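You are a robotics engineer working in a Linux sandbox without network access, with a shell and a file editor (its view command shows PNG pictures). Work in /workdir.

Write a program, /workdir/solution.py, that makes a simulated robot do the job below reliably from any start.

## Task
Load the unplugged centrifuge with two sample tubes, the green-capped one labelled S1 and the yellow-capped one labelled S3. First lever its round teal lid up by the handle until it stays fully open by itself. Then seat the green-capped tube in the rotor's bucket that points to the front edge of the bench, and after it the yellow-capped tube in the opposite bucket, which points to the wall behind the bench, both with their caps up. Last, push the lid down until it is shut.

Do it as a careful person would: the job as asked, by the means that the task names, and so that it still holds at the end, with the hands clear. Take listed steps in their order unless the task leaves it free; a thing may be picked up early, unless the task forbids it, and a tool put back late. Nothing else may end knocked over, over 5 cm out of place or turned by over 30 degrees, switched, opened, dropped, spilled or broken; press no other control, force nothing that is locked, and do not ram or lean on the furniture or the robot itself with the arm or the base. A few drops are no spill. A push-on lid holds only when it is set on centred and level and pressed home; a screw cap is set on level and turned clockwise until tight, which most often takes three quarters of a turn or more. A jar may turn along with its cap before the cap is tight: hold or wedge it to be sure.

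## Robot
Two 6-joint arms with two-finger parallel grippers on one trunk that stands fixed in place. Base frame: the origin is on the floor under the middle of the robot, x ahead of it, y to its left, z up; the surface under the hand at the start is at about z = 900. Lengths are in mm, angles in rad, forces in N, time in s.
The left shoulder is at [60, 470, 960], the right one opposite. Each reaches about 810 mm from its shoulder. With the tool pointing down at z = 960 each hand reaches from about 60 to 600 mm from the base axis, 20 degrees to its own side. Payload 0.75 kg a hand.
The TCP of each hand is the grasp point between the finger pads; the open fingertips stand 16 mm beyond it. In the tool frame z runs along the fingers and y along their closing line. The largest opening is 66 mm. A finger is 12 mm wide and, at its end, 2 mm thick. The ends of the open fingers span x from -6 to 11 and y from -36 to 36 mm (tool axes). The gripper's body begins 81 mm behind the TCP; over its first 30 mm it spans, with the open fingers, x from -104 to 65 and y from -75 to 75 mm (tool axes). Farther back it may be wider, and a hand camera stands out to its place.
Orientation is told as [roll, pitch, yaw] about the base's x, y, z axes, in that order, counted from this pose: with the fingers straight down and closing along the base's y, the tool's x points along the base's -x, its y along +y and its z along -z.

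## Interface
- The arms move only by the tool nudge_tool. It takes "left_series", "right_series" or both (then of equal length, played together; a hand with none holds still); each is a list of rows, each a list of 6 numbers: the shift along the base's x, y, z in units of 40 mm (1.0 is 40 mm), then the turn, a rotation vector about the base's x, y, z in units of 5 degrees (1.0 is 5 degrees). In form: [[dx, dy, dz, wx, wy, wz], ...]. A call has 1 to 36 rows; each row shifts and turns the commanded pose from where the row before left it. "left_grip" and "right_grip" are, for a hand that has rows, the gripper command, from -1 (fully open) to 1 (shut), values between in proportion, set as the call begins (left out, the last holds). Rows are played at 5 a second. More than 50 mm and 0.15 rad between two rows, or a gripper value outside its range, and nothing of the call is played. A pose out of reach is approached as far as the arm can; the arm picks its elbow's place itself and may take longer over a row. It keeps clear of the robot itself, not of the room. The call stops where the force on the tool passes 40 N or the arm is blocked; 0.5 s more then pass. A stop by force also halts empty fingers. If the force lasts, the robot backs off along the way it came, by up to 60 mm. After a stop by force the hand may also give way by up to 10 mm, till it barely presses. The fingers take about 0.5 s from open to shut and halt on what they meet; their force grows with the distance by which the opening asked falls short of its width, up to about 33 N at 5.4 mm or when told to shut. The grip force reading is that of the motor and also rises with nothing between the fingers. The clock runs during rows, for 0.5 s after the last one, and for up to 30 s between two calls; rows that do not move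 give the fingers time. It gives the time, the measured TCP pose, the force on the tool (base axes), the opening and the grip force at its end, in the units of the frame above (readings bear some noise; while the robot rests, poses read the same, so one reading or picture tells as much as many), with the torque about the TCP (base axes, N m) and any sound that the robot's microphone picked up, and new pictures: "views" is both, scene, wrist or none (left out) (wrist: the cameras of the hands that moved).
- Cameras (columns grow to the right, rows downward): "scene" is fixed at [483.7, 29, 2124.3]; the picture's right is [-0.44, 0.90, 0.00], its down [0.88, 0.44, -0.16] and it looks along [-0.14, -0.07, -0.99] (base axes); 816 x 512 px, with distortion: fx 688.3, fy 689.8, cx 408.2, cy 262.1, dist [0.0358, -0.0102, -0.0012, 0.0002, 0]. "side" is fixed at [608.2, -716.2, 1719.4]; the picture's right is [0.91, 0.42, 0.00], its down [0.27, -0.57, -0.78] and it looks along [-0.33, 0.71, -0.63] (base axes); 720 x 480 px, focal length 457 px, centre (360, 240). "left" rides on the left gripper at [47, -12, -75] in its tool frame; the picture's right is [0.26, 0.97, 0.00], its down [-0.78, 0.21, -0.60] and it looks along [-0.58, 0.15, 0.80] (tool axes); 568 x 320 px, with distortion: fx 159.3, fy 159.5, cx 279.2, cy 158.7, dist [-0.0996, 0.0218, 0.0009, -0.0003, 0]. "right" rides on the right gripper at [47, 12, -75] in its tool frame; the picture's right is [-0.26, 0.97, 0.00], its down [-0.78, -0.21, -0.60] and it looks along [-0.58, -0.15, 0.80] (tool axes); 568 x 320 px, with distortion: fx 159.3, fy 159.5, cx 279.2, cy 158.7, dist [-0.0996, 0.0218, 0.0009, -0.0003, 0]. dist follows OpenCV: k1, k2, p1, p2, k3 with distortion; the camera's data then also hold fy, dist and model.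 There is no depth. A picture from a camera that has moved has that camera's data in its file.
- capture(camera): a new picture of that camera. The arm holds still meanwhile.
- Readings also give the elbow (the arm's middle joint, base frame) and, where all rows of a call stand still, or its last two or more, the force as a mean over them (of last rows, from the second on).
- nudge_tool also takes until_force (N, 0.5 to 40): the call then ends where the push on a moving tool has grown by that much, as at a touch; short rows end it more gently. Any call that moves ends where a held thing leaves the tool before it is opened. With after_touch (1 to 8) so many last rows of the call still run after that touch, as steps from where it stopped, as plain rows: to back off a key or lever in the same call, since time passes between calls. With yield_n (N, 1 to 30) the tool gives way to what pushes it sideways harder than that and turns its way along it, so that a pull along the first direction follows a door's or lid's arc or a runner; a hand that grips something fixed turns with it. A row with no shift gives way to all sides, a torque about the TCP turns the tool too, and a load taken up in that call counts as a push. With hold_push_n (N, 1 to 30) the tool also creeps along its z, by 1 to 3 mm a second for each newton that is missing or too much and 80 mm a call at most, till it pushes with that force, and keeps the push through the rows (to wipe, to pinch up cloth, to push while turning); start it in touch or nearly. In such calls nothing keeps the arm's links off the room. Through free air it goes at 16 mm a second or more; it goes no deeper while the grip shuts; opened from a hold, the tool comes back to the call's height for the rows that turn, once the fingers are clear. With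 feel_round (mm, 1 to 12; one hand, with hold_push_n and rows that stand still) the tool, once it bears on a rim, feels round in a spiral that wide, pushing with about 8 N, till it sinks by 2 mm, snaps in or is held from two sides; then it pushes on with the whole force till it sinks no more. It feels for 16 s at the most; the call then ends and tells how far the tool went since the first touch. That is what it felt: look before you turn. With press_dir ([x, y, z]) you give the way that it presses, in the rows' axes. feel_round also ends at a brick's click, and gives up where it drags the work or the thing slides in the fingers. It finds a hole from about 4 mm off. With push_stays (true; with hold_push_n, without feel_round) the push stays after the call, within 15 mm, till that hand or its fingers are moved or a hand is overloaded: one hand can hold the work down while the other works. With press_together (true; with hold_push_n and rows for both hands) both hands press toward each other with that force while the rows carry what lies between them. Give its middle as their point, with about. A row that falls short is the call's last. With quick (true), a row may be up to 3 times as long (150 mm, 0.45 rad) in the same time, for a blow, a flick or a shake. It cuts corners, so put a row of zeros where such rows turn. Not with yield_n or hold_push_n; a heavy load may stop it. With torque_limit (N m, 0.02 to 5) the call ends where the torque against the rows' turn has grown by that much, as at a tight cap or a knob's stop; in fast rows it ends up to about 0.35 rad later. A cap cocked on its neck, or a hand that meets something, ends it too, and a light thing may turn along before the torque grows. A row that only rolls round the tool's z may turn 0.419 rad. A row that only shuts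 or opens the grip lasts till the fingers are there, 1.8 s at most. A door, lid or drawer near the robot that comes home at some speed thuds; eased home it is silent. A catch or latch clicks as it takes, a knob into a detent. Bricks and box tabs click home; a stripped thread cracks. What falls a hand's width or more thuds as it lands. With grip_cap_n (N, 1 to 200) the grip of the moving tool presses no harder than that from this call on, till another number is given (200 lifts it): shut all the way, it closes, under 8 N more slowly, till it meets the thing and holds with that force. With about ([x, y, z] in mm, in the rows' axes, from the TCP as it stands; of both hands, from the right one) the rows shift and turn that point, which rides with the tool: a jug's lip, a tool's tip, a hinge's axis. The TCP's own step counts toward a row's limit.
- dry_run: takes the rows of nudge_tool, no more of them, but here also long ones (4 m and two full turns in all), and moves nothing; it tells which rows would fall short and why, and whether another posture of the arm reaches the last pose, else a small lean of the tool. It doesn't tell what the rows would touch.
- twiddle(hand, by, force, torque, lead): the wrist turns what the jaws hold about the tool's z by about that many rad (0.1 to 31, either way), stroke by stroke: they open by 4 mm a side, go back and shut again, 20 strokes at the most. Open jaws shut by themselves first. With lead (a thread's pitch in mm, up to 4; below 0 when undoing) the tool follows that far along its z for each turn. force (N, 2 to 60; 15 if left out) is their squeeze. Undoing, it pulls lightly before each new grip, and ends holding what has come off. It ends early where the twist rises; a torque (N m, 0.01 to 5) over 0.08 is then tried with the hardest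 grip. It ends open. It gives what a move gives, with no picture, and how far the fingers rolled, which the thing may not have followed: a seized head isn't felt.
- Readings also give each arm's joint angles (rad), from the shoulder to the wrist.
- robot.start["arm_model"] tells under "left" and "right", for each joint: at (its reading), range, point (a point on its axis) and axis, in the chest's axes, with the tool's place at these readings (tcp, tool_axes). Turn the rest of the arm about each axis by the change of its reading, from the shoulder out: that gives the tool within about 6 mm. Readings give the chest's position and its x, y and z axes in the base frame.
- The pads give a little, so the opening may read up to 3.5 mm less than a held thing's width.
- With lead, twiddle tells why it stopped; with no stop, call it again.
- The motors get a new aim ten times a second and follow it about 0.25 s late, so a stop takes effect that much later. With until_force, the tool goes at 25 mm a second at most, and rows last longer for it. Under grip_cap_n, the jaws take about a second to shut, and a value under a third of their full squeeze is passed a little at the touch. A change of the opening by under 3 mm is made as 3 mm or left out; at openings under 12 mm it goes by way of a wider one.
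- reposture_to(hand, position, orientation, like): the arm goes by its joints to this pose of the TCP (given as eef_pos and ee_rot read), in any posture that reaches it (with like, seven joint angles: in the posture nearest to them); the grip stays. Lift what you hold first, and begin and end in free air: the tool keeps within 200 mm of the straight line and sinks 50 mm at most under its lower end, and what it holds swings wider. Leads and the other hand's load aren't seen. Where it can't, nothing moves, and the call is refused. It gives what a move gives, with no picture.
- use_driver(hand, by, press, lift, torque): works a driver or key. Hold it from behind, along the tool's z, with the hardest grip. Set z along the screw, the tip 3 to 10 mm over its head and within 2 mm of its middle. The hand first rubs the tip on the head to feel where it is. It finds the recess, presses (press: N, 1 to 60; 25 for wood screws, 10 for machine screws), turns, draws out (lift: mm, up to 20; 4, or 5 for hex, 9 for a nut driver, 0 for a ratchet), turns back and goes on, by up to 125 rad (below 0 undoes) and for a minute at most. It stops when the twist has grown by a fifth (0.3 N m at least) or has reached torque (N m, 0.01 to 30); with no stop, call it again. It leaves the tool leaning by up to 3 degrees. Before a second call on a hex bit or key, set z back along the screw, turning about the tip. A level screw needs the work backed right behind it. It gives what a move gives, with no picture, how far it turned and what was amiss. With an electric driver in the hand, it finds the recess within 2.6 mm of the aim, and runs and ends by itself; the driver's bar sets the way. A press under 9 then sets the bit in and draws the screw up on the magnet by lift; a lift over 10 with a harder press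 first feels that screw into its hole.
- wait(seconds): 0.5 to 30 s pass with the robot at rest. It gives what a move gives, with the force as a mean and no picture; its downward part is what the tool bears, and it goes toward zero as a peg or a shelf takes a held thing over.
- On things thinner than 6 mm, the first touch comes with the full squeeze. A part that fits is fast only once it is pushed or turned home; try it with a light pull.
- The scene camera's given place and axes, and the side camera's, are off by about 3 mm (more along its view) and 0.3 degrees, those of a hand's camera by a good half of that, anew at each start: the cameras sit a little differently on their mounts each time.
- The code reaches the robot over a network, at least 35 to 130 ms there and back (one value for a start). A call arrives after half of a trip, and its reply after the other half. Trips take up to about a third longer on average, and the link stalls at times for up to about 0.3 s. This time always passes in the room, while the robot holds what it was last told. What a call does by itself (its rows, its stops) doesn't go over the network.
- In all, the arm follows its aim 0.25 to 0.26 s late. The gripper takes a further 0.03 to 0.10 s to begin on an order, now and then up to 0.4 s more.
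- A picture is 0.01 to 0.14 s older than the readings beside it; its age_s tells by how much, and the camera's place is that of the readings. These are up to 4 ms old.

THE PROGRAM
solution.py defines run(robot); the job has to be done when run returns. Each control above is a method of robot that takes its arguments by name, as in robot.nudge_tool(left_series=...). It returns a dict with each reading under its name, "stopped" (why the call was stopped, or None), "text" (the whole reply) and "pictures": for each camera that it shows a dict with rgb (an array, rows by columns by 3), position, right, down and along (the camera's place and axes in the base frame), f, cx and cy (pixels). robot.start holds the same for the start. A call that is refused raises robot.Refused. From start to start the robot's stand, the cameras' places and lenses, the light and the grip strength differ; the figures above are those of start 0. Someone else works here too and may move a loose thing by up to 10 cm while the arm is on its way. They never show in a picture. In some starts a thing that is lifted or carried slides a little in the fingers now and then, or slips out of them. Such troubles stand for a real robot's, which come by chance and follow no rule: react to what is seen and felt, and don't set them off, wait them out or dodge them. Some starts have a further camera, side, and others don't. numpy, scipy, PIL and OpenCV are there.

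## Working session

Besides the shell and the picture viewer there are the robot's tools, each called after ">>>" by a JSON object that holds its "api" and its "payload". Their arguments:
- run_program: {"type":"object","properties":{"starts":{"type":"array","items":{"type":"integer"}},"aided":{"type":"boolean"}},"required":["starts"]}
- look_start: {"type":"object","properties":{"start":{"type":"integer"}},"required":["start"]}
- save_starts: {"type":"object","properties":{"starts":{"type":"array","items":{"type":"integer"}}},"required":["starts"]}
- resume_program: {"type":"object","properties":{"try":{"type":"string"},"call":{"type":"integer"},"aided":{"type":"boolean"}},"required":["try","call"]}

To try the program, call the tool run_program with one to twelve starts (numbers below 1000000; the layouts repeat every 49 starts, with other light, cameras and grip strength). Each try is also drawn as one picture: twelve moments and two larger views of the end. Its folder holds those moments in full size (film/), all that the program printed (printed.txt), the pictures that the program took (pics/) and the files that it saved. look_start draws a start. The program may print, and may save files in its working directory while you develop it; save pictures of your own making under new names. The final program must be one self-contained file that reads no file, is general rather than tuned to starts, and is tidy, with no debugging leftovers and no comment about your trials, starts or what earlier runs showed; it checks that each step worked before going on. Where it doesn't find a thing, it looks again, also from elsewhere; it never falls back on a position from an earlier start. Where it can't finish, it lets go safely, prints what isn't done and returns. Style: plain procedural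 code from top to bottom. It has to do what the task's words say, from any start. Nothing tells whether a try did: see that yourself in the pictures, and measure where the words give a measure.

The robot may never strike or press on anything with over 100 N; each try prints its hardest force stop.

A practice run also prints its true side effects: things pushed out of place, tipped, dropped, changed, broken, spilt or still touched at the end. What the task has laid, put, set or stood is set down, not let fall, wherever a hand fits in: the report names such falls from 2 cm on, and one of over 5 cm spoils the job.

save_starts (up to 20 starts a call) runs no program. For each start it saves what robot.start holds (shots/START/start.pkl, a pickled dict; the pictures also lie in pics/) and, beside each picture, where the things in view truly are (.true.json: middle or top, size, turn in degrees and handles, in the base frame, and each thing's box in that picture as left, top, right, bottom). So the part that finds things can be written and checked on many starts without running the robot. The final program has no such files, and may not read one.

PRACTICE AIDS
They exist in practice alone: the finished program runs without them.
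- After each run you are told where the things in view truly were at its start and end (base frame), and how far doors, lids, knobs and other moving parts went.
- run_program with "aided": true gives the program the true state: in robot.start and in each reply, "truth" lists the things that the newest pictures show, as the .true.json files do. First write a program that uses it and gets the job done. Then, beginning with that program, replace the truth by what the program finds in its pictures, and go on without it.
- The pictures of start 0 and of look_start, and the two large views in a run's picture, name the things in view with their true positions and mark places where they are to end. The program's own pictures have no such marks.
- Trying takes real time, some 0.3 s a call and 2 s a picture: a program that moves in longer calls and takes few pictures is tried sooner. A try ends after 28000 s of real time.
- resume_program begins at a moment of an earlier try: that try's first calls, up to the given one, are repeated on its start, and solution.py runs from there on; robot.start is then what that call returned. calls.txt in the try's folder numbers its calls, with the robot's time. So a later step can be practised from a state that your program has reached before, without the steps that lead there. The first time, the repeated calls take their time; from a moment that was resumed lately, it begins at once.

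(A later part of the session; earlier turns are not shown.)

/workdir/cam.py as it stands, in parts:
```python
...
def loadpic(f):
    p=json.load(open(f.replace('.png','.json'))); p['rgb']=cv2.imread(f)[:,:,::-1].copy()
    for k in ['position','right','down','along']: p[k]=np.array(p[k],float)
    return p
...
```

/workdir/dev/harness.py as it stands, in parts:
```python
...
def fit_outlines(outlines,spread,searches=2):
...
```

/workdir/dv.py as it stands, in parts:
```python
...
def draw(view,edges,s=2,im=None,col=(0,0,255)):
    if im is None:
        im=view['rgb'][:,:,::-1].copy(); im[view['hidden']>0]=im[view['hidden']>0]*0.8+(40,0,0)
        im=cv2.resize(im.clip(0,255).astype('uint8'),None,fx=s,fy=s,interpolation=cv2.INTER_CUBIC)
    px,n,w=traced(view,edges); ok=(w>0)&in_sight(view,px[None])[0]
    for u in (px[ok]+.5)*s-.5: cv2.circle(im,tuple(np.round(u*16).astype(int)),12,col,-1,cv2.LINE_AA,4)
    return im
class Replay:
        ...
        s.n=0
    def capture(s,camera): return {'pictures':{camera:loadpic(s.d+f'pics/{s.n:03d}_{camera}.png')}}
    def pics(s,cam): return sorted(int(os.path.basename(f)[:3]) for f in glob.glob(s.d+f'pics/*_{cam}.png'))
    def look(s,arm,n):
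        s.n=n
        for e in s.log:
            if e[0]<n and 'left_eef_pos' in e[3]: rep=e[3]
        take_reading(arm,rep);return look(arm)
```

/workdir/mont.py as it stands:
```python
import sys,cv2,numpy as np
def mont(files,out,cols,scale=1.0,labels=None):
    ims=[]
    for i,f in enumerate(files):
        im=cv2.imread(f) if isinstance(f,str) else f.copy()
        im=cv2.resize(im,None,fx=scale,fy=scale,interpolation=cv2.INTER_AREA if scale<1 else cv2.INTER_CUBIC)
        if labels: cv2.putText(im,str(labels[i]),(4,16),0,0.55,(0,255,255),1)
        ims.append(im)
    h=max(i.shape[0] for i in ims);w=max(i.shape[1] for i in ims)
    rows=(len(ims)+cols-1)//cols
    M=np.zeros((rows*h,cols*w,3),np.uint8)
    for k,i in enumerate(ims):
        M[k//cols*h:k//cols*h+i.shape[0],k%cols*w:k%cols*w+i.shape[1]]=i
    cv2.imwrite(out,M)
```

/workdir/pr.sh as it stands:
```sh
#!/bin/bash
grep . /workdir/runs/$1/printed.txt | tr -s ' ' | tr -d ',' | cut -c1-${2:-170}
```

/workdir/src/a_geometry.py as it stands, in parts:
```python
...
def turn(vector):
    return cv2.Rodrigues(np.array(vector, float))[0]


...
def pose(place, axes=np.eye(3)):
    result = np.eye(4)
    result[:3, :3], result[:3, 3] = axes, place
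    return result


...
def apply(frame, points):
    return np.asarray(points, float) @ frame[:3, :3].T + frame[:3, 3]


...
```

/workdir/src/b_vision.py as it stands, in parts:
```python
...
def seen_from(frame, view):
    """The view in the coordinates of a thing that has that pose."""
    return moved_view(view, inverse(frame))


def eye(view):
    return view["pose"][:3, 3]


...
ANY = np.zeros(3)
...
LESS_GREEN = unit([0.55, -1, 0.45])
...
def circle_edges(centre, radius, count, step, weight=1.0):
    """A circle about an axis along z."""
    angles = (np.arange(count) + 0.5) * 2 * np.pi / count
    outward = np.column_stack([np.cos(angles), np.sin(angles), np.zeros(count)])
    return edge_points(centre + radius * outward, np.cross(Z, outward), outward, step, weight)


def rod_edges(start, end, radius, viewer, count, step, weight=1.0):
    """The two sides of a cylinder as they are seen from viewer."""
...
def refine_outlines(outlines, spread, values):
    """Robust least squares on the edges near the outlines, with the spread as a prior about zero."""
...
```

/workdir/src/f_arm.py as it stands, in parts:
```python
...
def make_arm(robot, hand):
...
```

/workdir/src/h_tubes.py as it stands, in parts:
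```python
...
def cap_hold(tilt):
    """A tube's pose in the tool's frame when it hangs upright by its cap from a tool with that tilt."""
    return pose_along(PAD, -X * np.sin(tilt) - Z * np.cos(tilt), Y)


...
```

```bash
cd /workdir && for s in 0 2; do ./pr.sh 016_start$s 130 | tail -n +6; done
```

```text
[9] aim 34.4 lid 31.7 l t 24.8 [ 421. 17.3 1212.2] F [ 19. -23. 4.] gap 7.6 q [0.88 0.08 1.53 0.28 0.13 1.28]
[10] aim 68.8 lid 67.0 l t 31.8 [ 419.7 137.1 1281.4] F [ 15. -14. 4.] gap 7.1 q [0.61 -0.2 1.74 1.52 0.32 0.17]
 fit[12] share 0.78 sup 359 [-0. -0. 0.1 0.5 -0. ]
[12] aim 97.2 lid 98.1 l t 37.5 [ 419.9 250.5 1272.7] F [15. -9. 3.] gap 6.9 q [0.23 -0.36 1.96 1.75 0.71 0.01]
 fit[14] share 0.78 sup 358 [-0. -0. -0.2 0.5 0. ]
[14] aim 99.1 lid 100.1 l t 41.0 [ 420. 258.1 1270.2] F [ 13. -10. 0.] gap 6.7 q [0.21 -0.36 1.98 1.77 0.73 -0.0]
 fit[18] share 0.79 sup 362 [-0. 0. -0.1 0. -0. ]
True
[437. 50.2 900. ] [ -0.3 100.1 0.1]
CHECKPOINT open 20
 fit[21] share 0.75 sup 96 [ 1. -0.4 0.2]
 fit[24] share 0.84 sup 98 [-0.4 -0.2 0. 1. 0.4 0.4]
 believe r [-5.1 1.1 -1. ] [ 2.6 2.4 -0.4] offsets [-0.7 -0.1 0.1 3. 0.4 -0.1] [-0.3 -1.5 -0.2]
 fit[24] share 0.65 sup 43 [0.4 0.1 0. ]
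[25] r t 69.7 [ 428.1 -199.6 989.2] err [0.1 0.3 4.2] [ 0. -0.4 -0.1] F [2. 2. 6.] gap 66.0 q [0.71 0.24 1.51 -0.21 1.23 0.75]
 fit[26] share 0.79 sup 69 [ 0.2 -0.5 0.1 0.8 0.2 0. ]
 believe r [ 0.4 -1.6 0.2] [ 0.4 0.1 -0.1] offsets [-0.9 -0.2 0.1 3.3 0.4 -0.3] [-0.4 -2.1 -0.1]
 fit[26] share 0.63 sup 41 [-0. -0.1 -0.1]
[29] r t 75.0 [ 434. -200. 957.1] err [0.1 0.3 0.5] [-0. 0.1 0.1] F [2. 3. 6.] gap 36.1 q [0.71 0.29 1.55 -0.22 1.15 0.75]
 fit[30] share 0.67 sup 42 [-0.1 -0. 0. 0.1 -0.2 -0.1]
 believe r [-0.2 -0.1 0.1] [ 0. -0.1 -0.1] offsets [-0.9 -0.2 0.1 3.2 0.4 -0.2] [-0.6 -2.2 -0.2]
[31] r t 76.3 [ 435.1 -200. 951.8] err [-0.1 0.3 1.1] [ 0.1 -0.1 0.1] F [2. 3. 6.] gap 36.1 q [0.71 0.3 1.56 -0.22 1.13 0.75]
[32] gripped r t 78.9 [ 435.2 -199.8 951.1] err [0. 0.5 0.4] [ 0.2 -0.2 0.1] F [2. 3. 8.] gap 14.7 q [0.7 0.3 1.56 -0.22 1.13 0.75
 fit[34] share 0.49 sup 24 [-0.2 0.3 0.1 0. 0.3]
 TRUTH picked [([381.0 -199.0 1013.0] 90) ([393.0 -322.0 938.0] 90)] [[440.0 -260.0 915.0]] [-0.0]
[[-0.2 -0. 1. 46.4]
 [ 0. 1. 0. 0.1]
 [-1. 0. -0.2 3.5]
 [ 0. 0. 0. 1. ]]
CHECKPOINT picked 34
[36] l t 85.4 [ 365.8 -90.9 1129.8] err [-0.6 -1.4 -0.2] [ 0.2 0.1 -0.1] F [-8. 17. -5.] gap 49.7 q [1.08 0.33 1.32 -0.05 0.29 -0.
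 fit[38] share 0.37 sup 11 [0.3 0.4 0.2 1.2 0. ]
 believe r [ 3.1 -1.1 6.1] [-0.3 -2.5 0.8] offsets [-1.1 -0.4 -0.4 3.4 0.3 -2.3] [-0.1 -2.4 0.6]
[39] r t 91.3 [ 408.8 -144.3 1091.1] err [-1.2 0.6 2.5] [-0.9 0.2 -0.3] F [-0. -1. -7.] gap 14.7 q [0.52 -0.04 1.9 1.1 0.72 0.91]
 fit[40] share 0.47 sup 14 [-0.4 0.6 0.7 1.1 0.4]
 believe r [2. 3.6 3.9] [ 0.4 -2.3 1.4] offsets [-0.9 -0.3 -0.8 4.3 0.1 -5.1] [ 1.2 -1.6 0.3]
[43] r t 94.9 [ 398.1 -125. 1098.6] err [-0.8 -0.2 0.4] [-0. -0.2 -0.1] F [2. 0. 7.] gap 14.7 q [0.58 -0.06 1.9 1.06 0.67 1.01]
 fit[44] share 0.42 sup 11 [-0.6 0.7 -0.2 1.5 0.4]
 believe r [3.5 2. 1.8] [ 0.3 -3.2 1.6] offsets [-0.9 -0.1 -1.1 5.2 -0.2 -8.8] [ 2.7 -0.8 -0.6]
[47] r t 98.3 [ 398.2 -124.8 1098.1] err [-0.7 0.4 -0.2] [ 0. 0.2 -0.1] F [ 7. 7. -2.] gap 14.7 q [0.59 -0.07 1.9 1.02 0.67 1.11]
 fit[48] share 0.19 sup 1 [-0.5 -0.2 -0.7 0.3 -0.1]
 TRUTH handed [([373.0 -103.0 1119.0] 40) ([393.0 -322.0 938.0] 90)] [[440.0 -260.0 915.0]] [-0.0]
Traceback (most recent call last):
 File "solution.py" line 998 in run
 try: main(Spy(robot))
 ~~~~^^^^^^^^^^^^
 File "solution.py" line 1036 in main
 hold=hand_over(RLMgivenwanted);tr('handed');print(holdapply(L['pose']hold[:33]))
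 ~~~~^^^^^^
TypeError: 'NoneType' object is not subscriptable
real 169 calls 48
 [13] t=29.8 stopped in row 19 (left hand): the force on the tool passed its limit at 40 N (the readings are from after the stop);
[13] aim 13.8 lid 13.8 l t 29.8 [ 524.3 -25.8 1153.2] F [-3. 4. -3.] gap 7.8 q [0.83 0.48 1.04 -0.15 0.41 1.45]
[14] aim 48.1 lid 44.6 l t 36.8 [ 522.7 51.1 1247.6] F [ 14. -16. -3.] gap 7.4 q [0.68 0.23 1.29 0.98 0.22 0.56]
[15] aim 82.5 lid 79.5 l t 44.3 [ 522.9 183.5 1285.9] F [ 13. -13. 1.] gap 6.8 q [0.39 -0.01 1.54 1.57 0.47 0.08]
 fit[17] share 0.69 sup 303 [-0. -0.1 0.1 0.6 0. ]
[17] aim 98.5 lid 98.0 l t 47.8 [ 523.7 244.5 1274.6] F [ 12. -11. -0.] gap 6.5 q [0.22 -0.06 1.67 1.75 0.65 -0.06]
 fit[19] share 0.69 sup 300 [-0. 0. -0. 0.6 -0. ]
[19] aim 100.5 lid 99.8 l t 51.0 [ 523.6 251.3 1271.9] F [ 14. -10. -0.] gap 6.5 q [0.2 -0.07 1.69 1.77 0.67 -0.08]
 fit[23] share 0.69 sup 301 [0. 0. 0. 0. 0.]
True
[541.6 46.3 900. ] [ 0.1 99.9 0. ]
CHECKPOINT open 25
 fit[26] share 0.71 sup 96 [ 1. -0.1 0.1]
 fit[29] share 0.76 sup 89 [ 0.2 -0. -0.1 -0.5 0.4 0.4]
 believe r [ 2.6 -2.6 -0.3] [-1.6 0.1 2.3] offsets [-0. 0.1 0. -0.8 0.1 -2.5] [1.1 0.4 0.4]
 fit[29] share 0.56 sup 37 [ 0.2 0.2 -0.1]
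[30] r t 79.6 [ 531.5 -203.6 980.8] err [-0.1 -0.2 -4.2] [-0.6 0.5 0.1] F [24. 14. 5.] gap 66.0 q [0.56 0.54 1.06 -0.1 1.36 0.61]
 fit[31] share 0.75 sup 63 [-0.1 -0.4 0.1 0.3 -0.4 -0.1]
 believe r [-0.1 -1.2 0.2] [ 0.2 -0.2 -0.2] offsets [-0.1 0. 0. -0.9 0.1 -2.3] [ 0.6 -0. 0.2]
 fit[31] share 0.53 sup 35 [-0.1 0. -0. ]
[34] r t 84.5 [ 537.1 -203.1 956.9] err [-0.4 0.3 0.3] [-0. -0.2 0.1] F [-15. -8. -1.] gap 36.0 q [0.55 0.56 1.1 -0.1 1.29 0.61]
 fit[35] share 0.69 sup 46 [ 0. -0.2 0.2 0.5 0.1 0.2]
 believe r [ 0.1 -0.5 0.5] [0.3 0.1 0.1] offsets [-0.3 0. 0. -0.6 0.1 -2.5] [ 0.5 -0.3 0.3]
[40] r t 89.6 [ 539.3 -203. 948.9] err [ 0.6 0.3 -1.8] [-0.3 -0.1 0.1] F [16. 10. 1.] gap 36.0 q [0.56 0.58 1.1 -0.11 1.28 0.62]
[41] gripped r t 92.0 [ 538. -203.2 948.6] err [-0.7 0.1 -2.1] [-0.3 0.3 0. ] F [19. 12. 3.] gap 14.6 q [0.56 0.58 1.1 -0.11 1.28 
 fit[43] share 0.41 sup 20 [-0.2 0.2 0.2 -0. 0.2]
 TRUTH picked [([482.0 -199.0 1012.0] 90) ([493.0 -319.0 938.0] 90)] [[540.0 -260.0 915.0]] [0.0]
[[-0.2 -0. 1. 45.4]
 [-0. 1. 0. 0.3]
 [-1. -0. -0.2 1.7]
 [ 0. 0. 0. 1. ]]
CHECKPOINT picked 43
[45] l t 98.4 [ 471.9 -89.7 1136.8] err [0.1 4.2 6.8] [ 1.1 1.1 -0.9] F [-13. 21. -8.] gap 50.5 q [0.93 0.57 0.89 0.0 0.54 -0.78]
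 fit[47] share 0.68 sup 3 [0.2 0.1 0. 0. 0.1]
 believe r [ 0.5 -1.9 1.2] [0.1 0. 0.1] offsets [-0.5 -0. -0. -0.5 0.3 -2.5] [ 0.6 -0.6 0.5]
[49] r t 105.2 [ 520.7 -133.3 1090.7] err [ 0.3 1.1 -2. ] [-0.1 0.3 0.2] F [19. 9. 0.] gap 14.6 q [0.36 0.37 1.35 1.17 1.05 0.9]
 fit[50] share 0.52 sup 12 [-0.3 0.7 0.5 1. 0.4]
 believe r [2.1 2.8 3.5] [ 0.7 -2. 1.2] offsets [-0.4 0. -0.3 0.3 0.1 -4.8] [2. 0.1 0.5]
[51] r t 106.8 [ 507.4 -116.2 1102.1] err [ 0.2 -0.2 -0.6] [-0.5 -0.1 0.1] F [21. 8. 2.] gap 14.6 q [0.41 0.33 1.38 1.13 1.0 0.99]
 fit[52] share 0.48 sup 3 [-0.3 -0.7 -0.3 -0.3 -0.3]
 believe r [-1. -0.3 -1.5] [-0.5 0.5 -0.6] offsets [-0.3 -0. -0.2 -0.2 -0. -4. ] [ 1.3 -0. 0.5]
[57] r t 112.0 [ 507.7 -117.3 1104. ] err [ 0.7 -1.1 1.3] [ 0. -0.1 -0.4] F [-3. -1. 2.] gap 14.6 q [0.4 0.33 1.38 1.15 1.01 0.97]
 fit[58] share 0.40 sup 3 [-0.1 0.1 -0.2 0.1 0. ]
 believe r [ 0.5 0.2 -0.1] [ 0. -0.2 0.1] offsets [-0.3 0. -0.3 -0.2 -0.1 -4.2] [1.5 0.1 0.5]
[59] r t 113.3 [ 507.8 -117.1 1102.1] err [ 0.9 -0.4 -0.2] [-0.1 0.3 -0.4] F [0. 1. 2.] gap 14.6 q [0.4 0.33 1.38 1.15 1.01 0.98]
 fit[60] share 0.49 sup 3 [ 0.1 -0.2 0. -0.6 -0.2]
 believe r [-1.2 -0.7 -0.7] [-0.3 1.2 -0.6] offsets [-0.3 -0.1 -0.2 -0.6 -0. -2.9] [ 0.9 -0.1 0.7]
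[61] gripped l t 116.4 [ 471.8 -90.9 1135.5] F [-8. 10. 0.] gap 17.7 q [0.93 0.58 0.89 0.01 0.54 -0.78]
 fit[64] share 0.58 sup 25 [ 0.2 -0.3 0. -0.6 -0.6]
 TRUTH handed [([476.0 -96.0 1128.0] 43) ([493.0 -319.0 938.0] 90)] [[540.0 -260.0 915.0]] [0.0]
[[-0.8 0. -0.6 2.7]
 [ 0. 1. 0. -0.6]
 [ 0.6 0. -0.8 10.2]
 [ 0. 0. 0. 1. ]] [ 477.4 -97.4 1128.4]
CHECKPOINT handed 64
 fit[67] share 0.71 sup 180 [-0.4 -0. -0.4 -0. -1.4 0.2]
 believe l [-2.2 -1.7 -2.3] [-0.1 -1. -0. ] offsets [ 0.6 0. -0.2 0.5 -1. -1.5] [-0.1 0.1 -0.5]
 TRUTH [ 484.1 40.9 1131. ] [([486.0 45.0 1130.0] 4) ([493.0 -319.0 938.0] 90)] [[540.0 -260.0 915.0]] [0.0]
[70] l t 133.4 [ 482.5 47.8 1117.5] err [-0.5 0.3 1.3] [-0.2 -0.1 0.1] F [ 11. -12. 8.] gap 17.7 q [0.88 0.53 0.75 -0.35 1.31 0.58
 fit[71] share 0.70 sup 172 [ 0. 0. -0. -0.1 0.1 0.1]
 believe l [ 0.1 0. -0.1] [-0. 0.1 0.1] offsets [ 0.6 0. -0.2 0.5 -1. -1.4] [-0. 0. -0.5]
 TRUTH [ 486.3 45.7 1107.9] [([488.0 49.0 1107.0] 4) ([493.0 -319.0 938.0] 90)] [[540.0 -260.0 915.0]] [0.0]
[72] l t 135.8 [ 481.9 48. 1093.6] err [-1.1 0.5 0.4] [ 0.3 -0. 0. ] F [ 19. -22. 10.] gap 17.7 q [0.88 0.5 0.88 -0.36 1.23 0.61]
 fit[73] share 0.68 sup 155 [ 0.1 0.1 0. -0. 0.2 -0. ]
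 believe l [0.4 0.3 0.2] [-0. 0.1 0. ] offsets [ 0.5 0. -0.2 0.6 -1. -1.4] [ 0.1 -0. -0.4]
 TRUTH [ 485.7 46. 1084.1] [([487.0 50.0 1083.0] 3) ([493.0 -319.0 938.0] 90)] [[540.0 -260.0 915.0]] [0.0]
[74] l t 137.4 [ 482.5 47.6 1092.5] err [-0.5 0.1 -0.7] [ 0.2 0.1 -0.1] F [ 18. -21. 9.] gap 17.7 q [0.88 0.5 0.89 -0.36 1.22 0.61
real 255 calls 74
```

```bash
cd /workdir && python -c "
from mont import mont
import glob,cv2
fs=[glob.glob(f'runs/016_start{s}/fit_{n:03d}_*')[0] for s,n in[(0,34),(0,38),(0,40),(0,44),(0,48),(2,47),(2,50),(2,60),(2,64),(2,67),(2,71),(2,73)]]
mont([cv2.imread(f)[:420,300:900] for f in fs],'m.png',3,1,[f[5:] for f in fs])"
```

```text
(no output)
```

View /workdir/m.png

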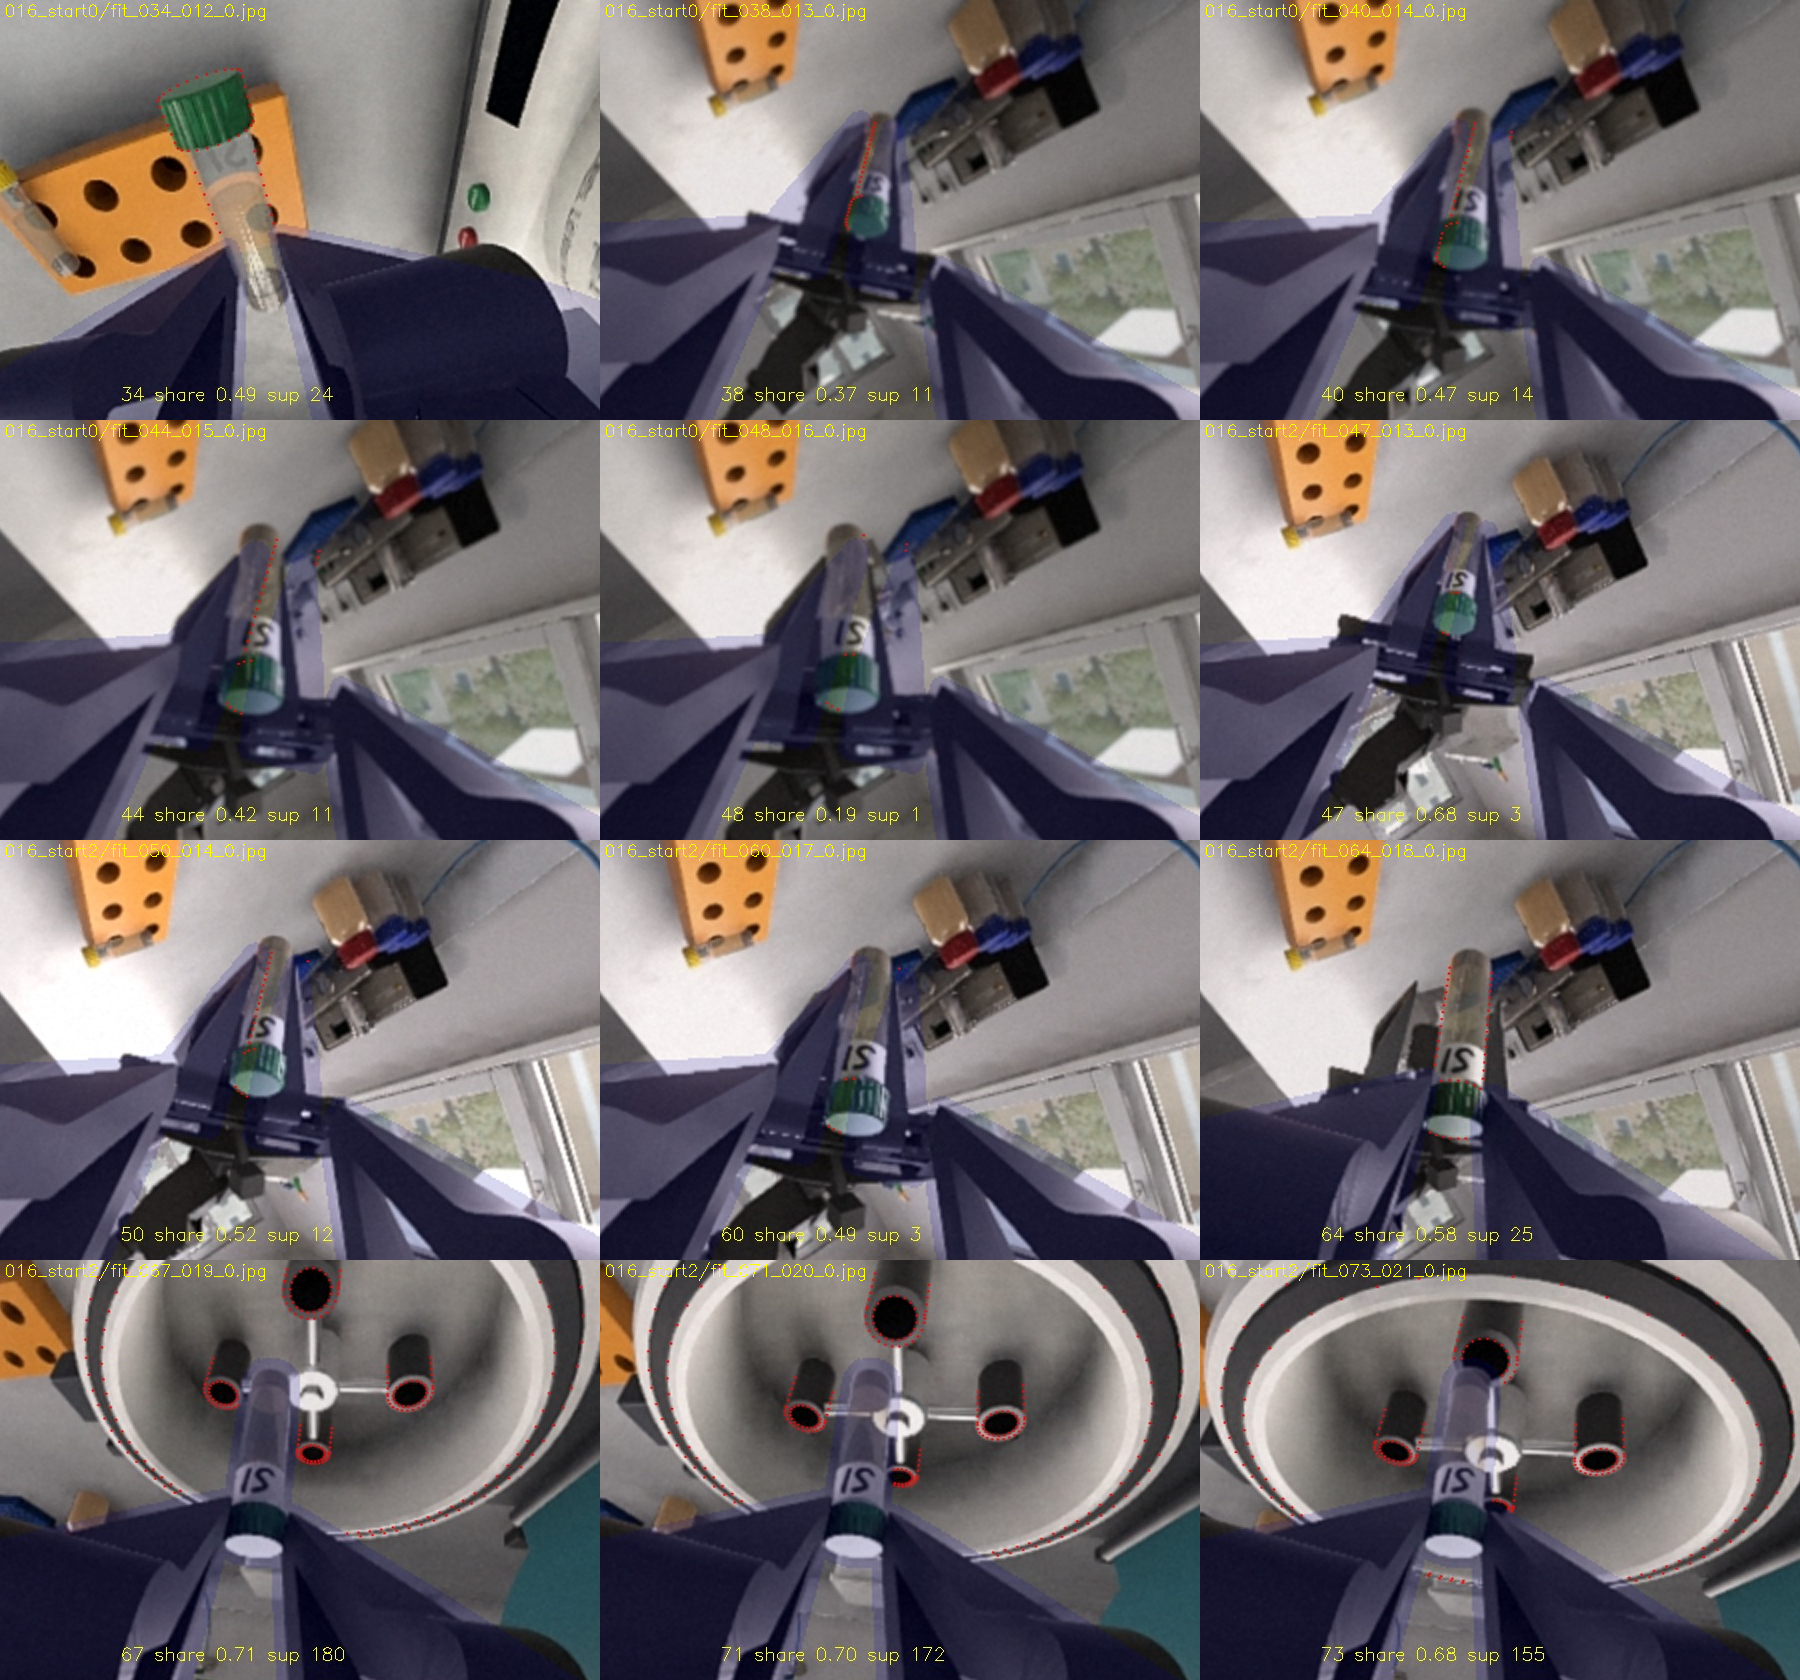

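```bash
cd /workdir && python -c "
from mont import mont
import glob,cv2
fs=[f'runs/016_start{s}/pics/{n:03d}_{h}.png' for s,n,h in[(0,26,'right'),(0,38,'left'),(0,48,'left'),(2,60,'left'),(2,64,'left'),(2,67,'left'),(2,71,'left'),(2,73,'left')]]
mont([cv2.imread(f)[35:160,245:320] for f in fs],'m.png',4,6,[f[5:] for f in fs])"
```

```text
[ WARN:0@0.009] global loadsave.cpp:275 findDecoder imread_('runs/016_start0/pics/026_right.png'): can't open/read file: check file path/integrity
Traceback (most recent call last):
  File "<string>", line 5, in <module>
    mont([cv2.imread(f)[35:160,245:320] for f in fs],'m.png',4,6,[f[5:] for f in fs])
          ~~~~~~~~~~~~~^^^^^^^^^^^^^^^^
TypeError: 'NoneType' object is not subscriptable
```

View /workdir/m.png

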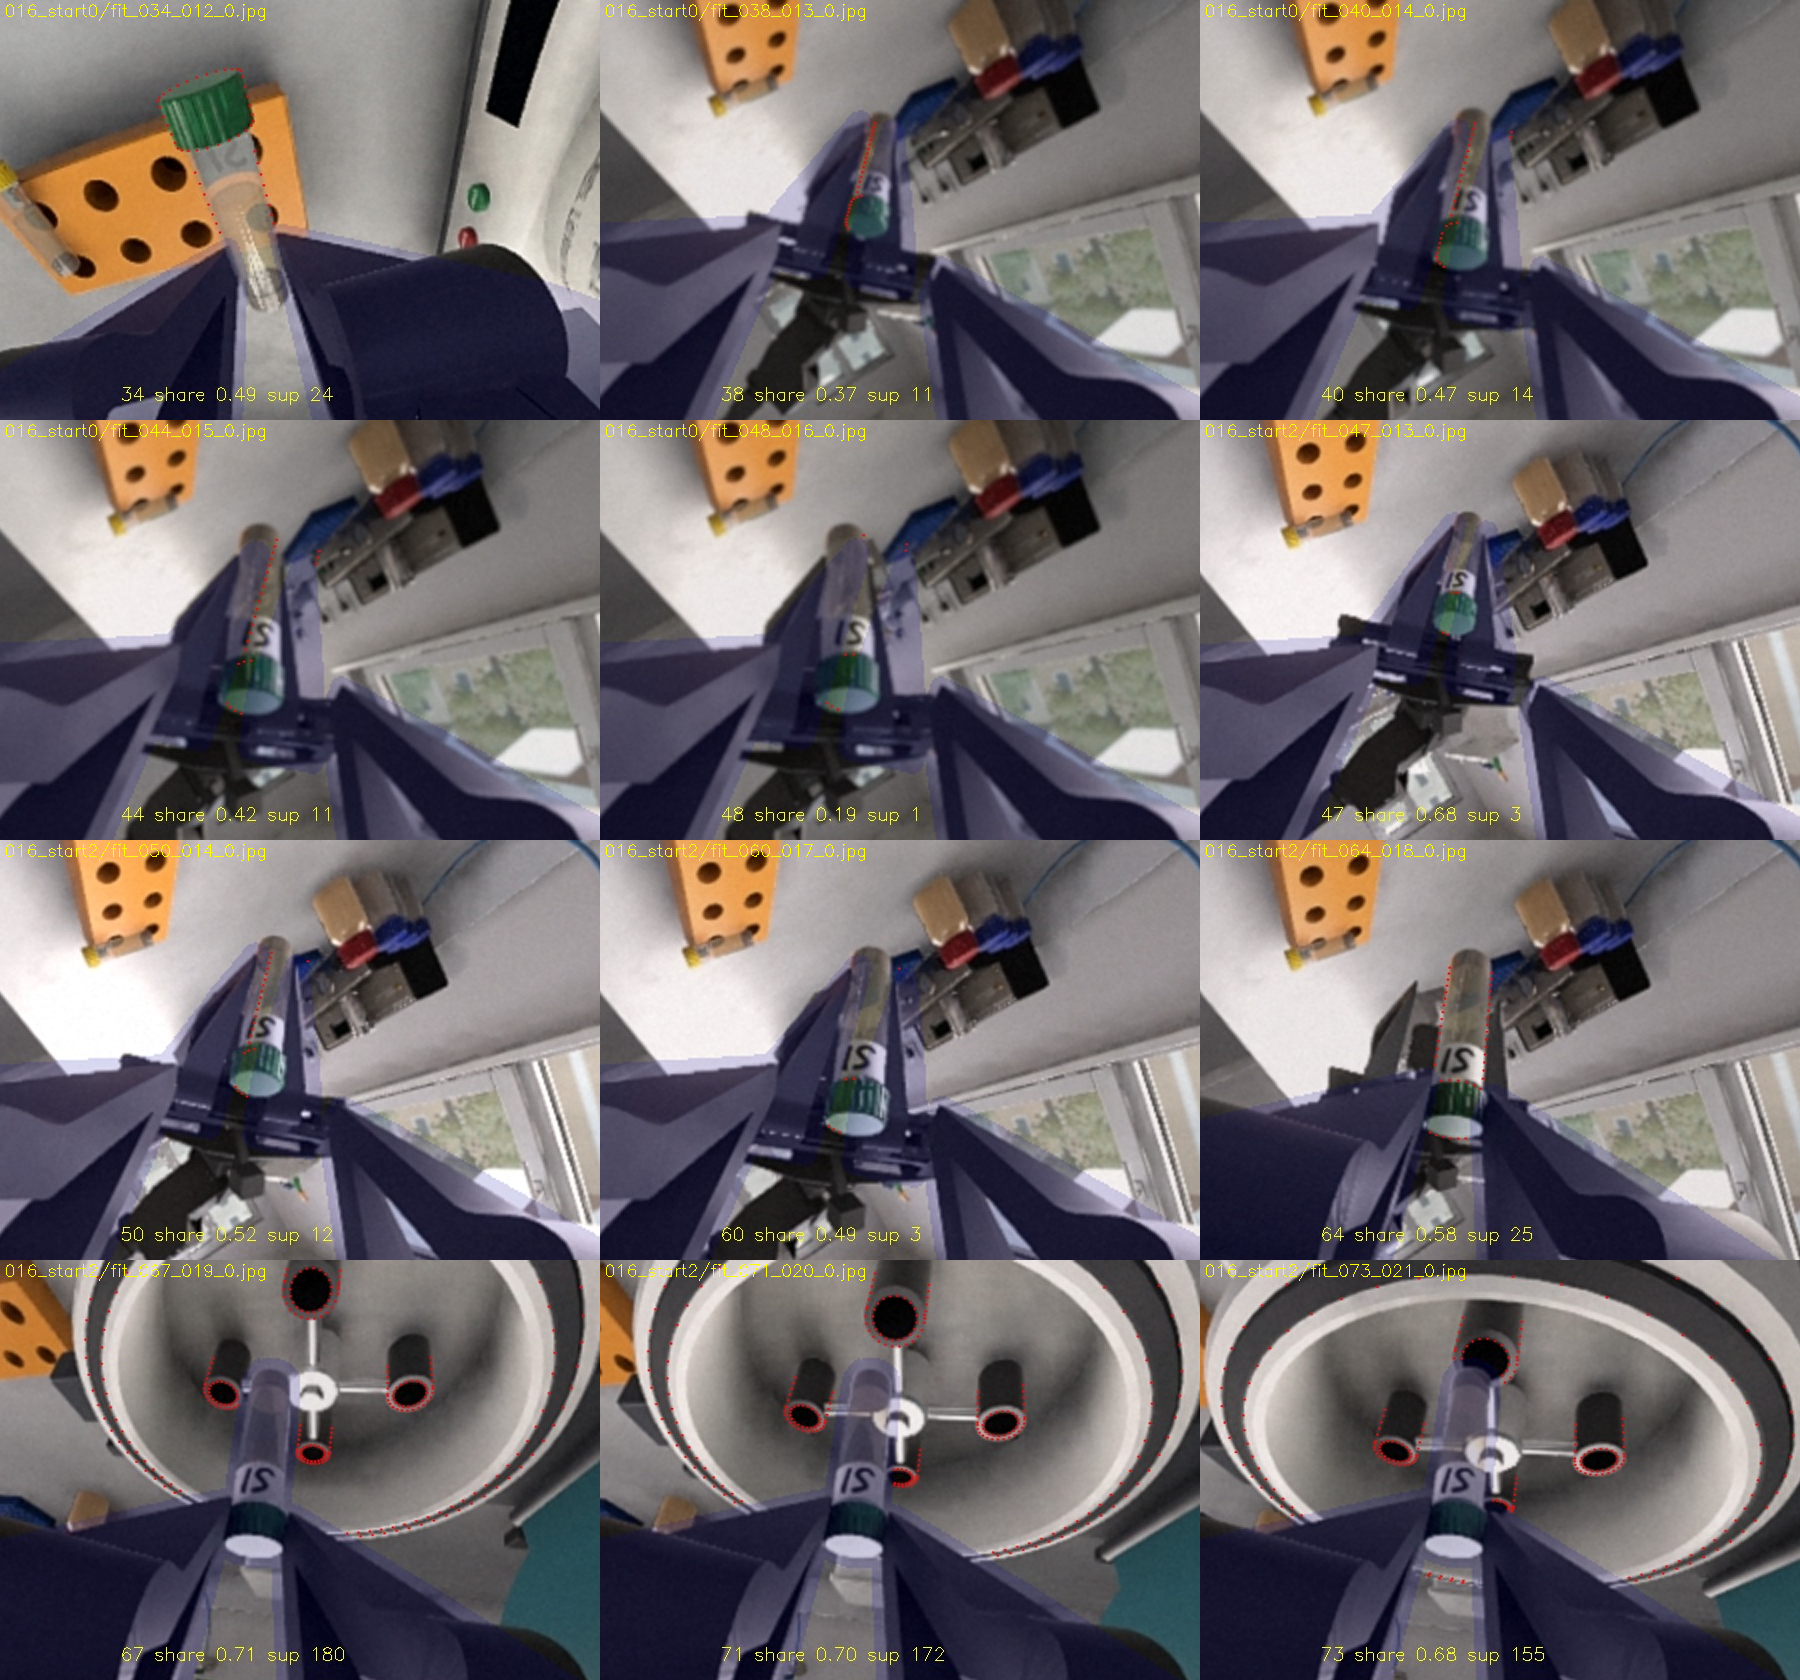

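```bash
cd /workdir && python - <<'E'
s=open('dv.py').read()
a=s.index("    def capture(s");b=s.index("    def look(s")
s=s[:a]+'''    def file(s,n,cam): return sorted(glob.glob(s.d+f'pics/*_{cam}.png'))[s.pics(cam).index(n)]
    def capture(s,camera): return {'pictures':{camera:loadpic(s.file(s.n,camera))}}
    def pics(s,cam): return [0]+[e[0] for e in s.log if e[1]=='capture' and e[2]['camera']==cam]
'''+s[b:]
open('dv.py','w').write(s)
E
python -c "
from dv import *
fs=[Replay(f'016_start{s}').file(n,h) for s,n,h in[(0,26,'right'),(0,38,'left'),(0,48,'left'),(2,60,'left'),(2,64,'left'),(2,67,'left'),(2,71,'left'),(2,73,'left')]]
mont([cv2.imread(f)[35:160,245:320] for f in fs],'m.png',4,5,[f[5:] for f in fs])"
```

```text
(no output)
```

View /workdir/m.png

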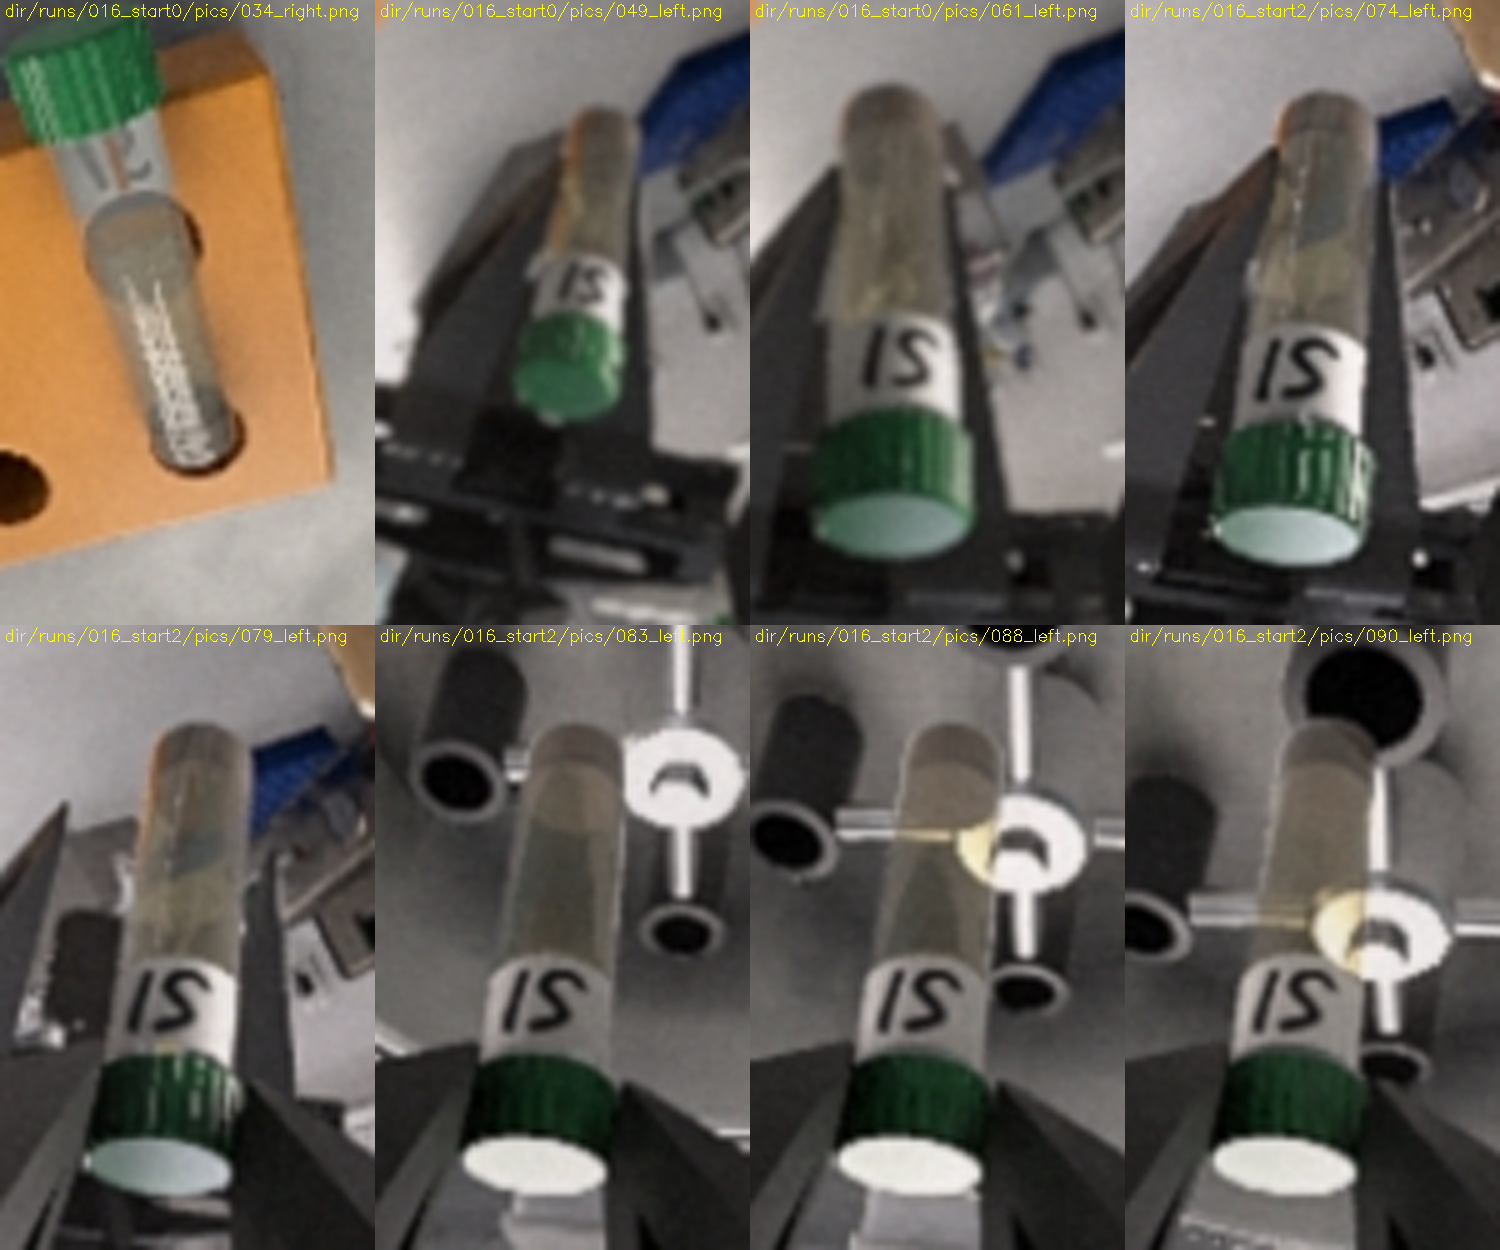

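```bash
cd /workdir && cat > x13.py <<'E'
from dv import *
V=[]
for s,ns in[(0,[38,40,44,48]),(2,[47,50,52,60,64,67,71,73])]:
    R=Replay(f'016_start{s}');L=make_arm(R,'left')
    for n in ns:
        d={38:65,47:65,40:25,50:25}.get(n,0);V.append((R.look(L,n),pose(d*Z)@cap_hold(np.radians(38)),s,n))
def tube(view,g):
    rt,ht,rc,hb,rb,rf=g;e=eye(view)
    top=circle_edges(ht*Z,rt,24,ANY,e[2]>ht)
    low=circle_edges(hb*Z,rc,24,LESS_GREEN);low[:,12]=np.sum((e-low[:,:3])*low[:,6:9],axis=1)>0;low[:,6:9]-=Z
    foot=circle_edges(-62*Z,rf,24,ANY);foot[:,12]=np.sum((e-foot[:,:3])*foot[:,6:9],axis=1)>0
    return view,np.vstack([top,low,foot,rod_edges(-4*Z,4*Z,rc,e,5,LESS_GREEN),rod_edges(-8*Z,-58*Z,rb,e,16,ANY)])
g0=np.array([9,5,9.3,-4.85,7.7,7.7])
mv=lambda T,v:T@pose(v[:3],turn([v[3],v[4],0]))
W=[]
for v,T,s,n in V:
    f=fit_outlines(lambda x:[tube(seen_from(mv(T,x),v),g0)],[6,6,6,.06,.06],4);H=mv(T,f['values']);print(s,n,H[:3,3],apply(H,-62*Z),round(f['share'],2),np.sqrt(np.diag(f['covariance']))*[1,1,1,57,57]);W.append((v,H))
ol=lambda x:[tube(seen_from(mv(T,x[6+5*i:]),v),g0+x[:6]) for i,(v,T) in enumerate(W)]
S=np.array([.5,.01,.5,.5,.5,.5]+[3,3,3,.05,.05]*len(W))
f=fit_outlines(ol,S,0);f=refine_outlines(ol,S,f['values']);print((g0+f['values'][:6]).round(2).tolist(),f['share'])
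for i,(v,T) in enumerate(W):
    H=mv(T,f['values'][6+5*i:]);print(V[i][2:],H[:3,3],apply(H,-62*Z))
mont([draw(w,e,4)[140:640,980:1280] for w,e in ol(f['values'])],'m.png',6)
E
python x13.py
```

```text
0 38 [ 0.4  4.8 67.9] [ 34.3   4.5 119.8] 0.56 [1.3 0.2 0.9 0.3 0.6]
0 40 [ 2.2  1.1 31.5] [36.1 -2.4 83.3] 0.55 [0.8 0.2 0.5 0.2 0.5]
0 44 [ 1.6 -2.  14.1] [37.  -7.8 64.7] 0.5 [0.7 0.2 0.3 0.2 0.5]
0 48 [ 1.6 -3.3 14.4] [ 35.5 -13.1  65.4] 0.56 [0.7 0.1 0.3 0.2 0.4]
2 47 [ 6.6 -2.  76.5] [ 42.4  -4.1 127. ] 0.63 [1.3 0.2 1.  0.3 0.6]
2 50 [ 4.6 -0.3 36.3] [41.5 -1.7 86.1] 0.62 [0.8 0.1 0.5 0.2 0.5]
2 52 [ 2.7 -1.9 14.3] [39.  -5.4 64.5] 0.58 [0.7 0.1 0.3 0.2 0.4]
2 60 [ 1.   0.6 14.5] [37.7 -3.3 64.3] 0.6 [0.7 0.1 0.3 0.2 0.5]
2 64 [ 0.2  0.3 14.2] [36.9 -3.2 64. ] 0.68 [0.8 0.2 0.4 0.3 0.5]
2 67 [ 0.6  0.6 13.6] [36.7 -3.2 63.9] 0.61 [0.9 0.3 0.4 0.4 0.6]
2 71 [ 0.9  0.2 13.3] [36.7 -3.  63.8] 0.56 [0.9 0.3 0.4 0.4 0.6]
2 73 [ 1.  -0.1 13. ] [37.8 -1.9 62.9] 0.57 [0.8 0.3 0.4 0.4 0.5]
[8.8, 5.0, 9.65, -5.19, 8.08, 7.25] 0.660620624819728
(0, 38) [ 0.2  4.6 67.8] [ 34.8   4.6 119.2]
(0, 40) [ 1.6  1.2 32.3] [36.5 -2.7 83.3]
(0, 44) [ 1.9 -1.8 13.6] [37.2 -8.3 64.1]
(0, 48) [ 1.8 -3.1 14. ] [ 35.9 -13.3  64.8]
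(2, 47) [ 6.1 -2.  77.6] [ 42.8  -4.4 127.4]
(2, 50) [ 4.6 -0.2 36.2] [41.8 -2.3 85.7]
(2, 52) [ 3.  -2.  13.8] [39.3 -6.  64. ]
(2, 60) [ 1.3  0.4 13.8] [38.  -3.7 63.6]
(2, 64) [ 0.3  0.1 14. ] [37.2 -3.6 63.7]
(2, 67) [ 0.5  0.2 13.8] [37.1 -3.3 63.7]
(2, 71) [ 0.3  0.3 14.2] [36.9 -3.2 64.1]
(2, 73) [ 0.9 -0.1 13.1] [38.1 -2.9 62.6]
```

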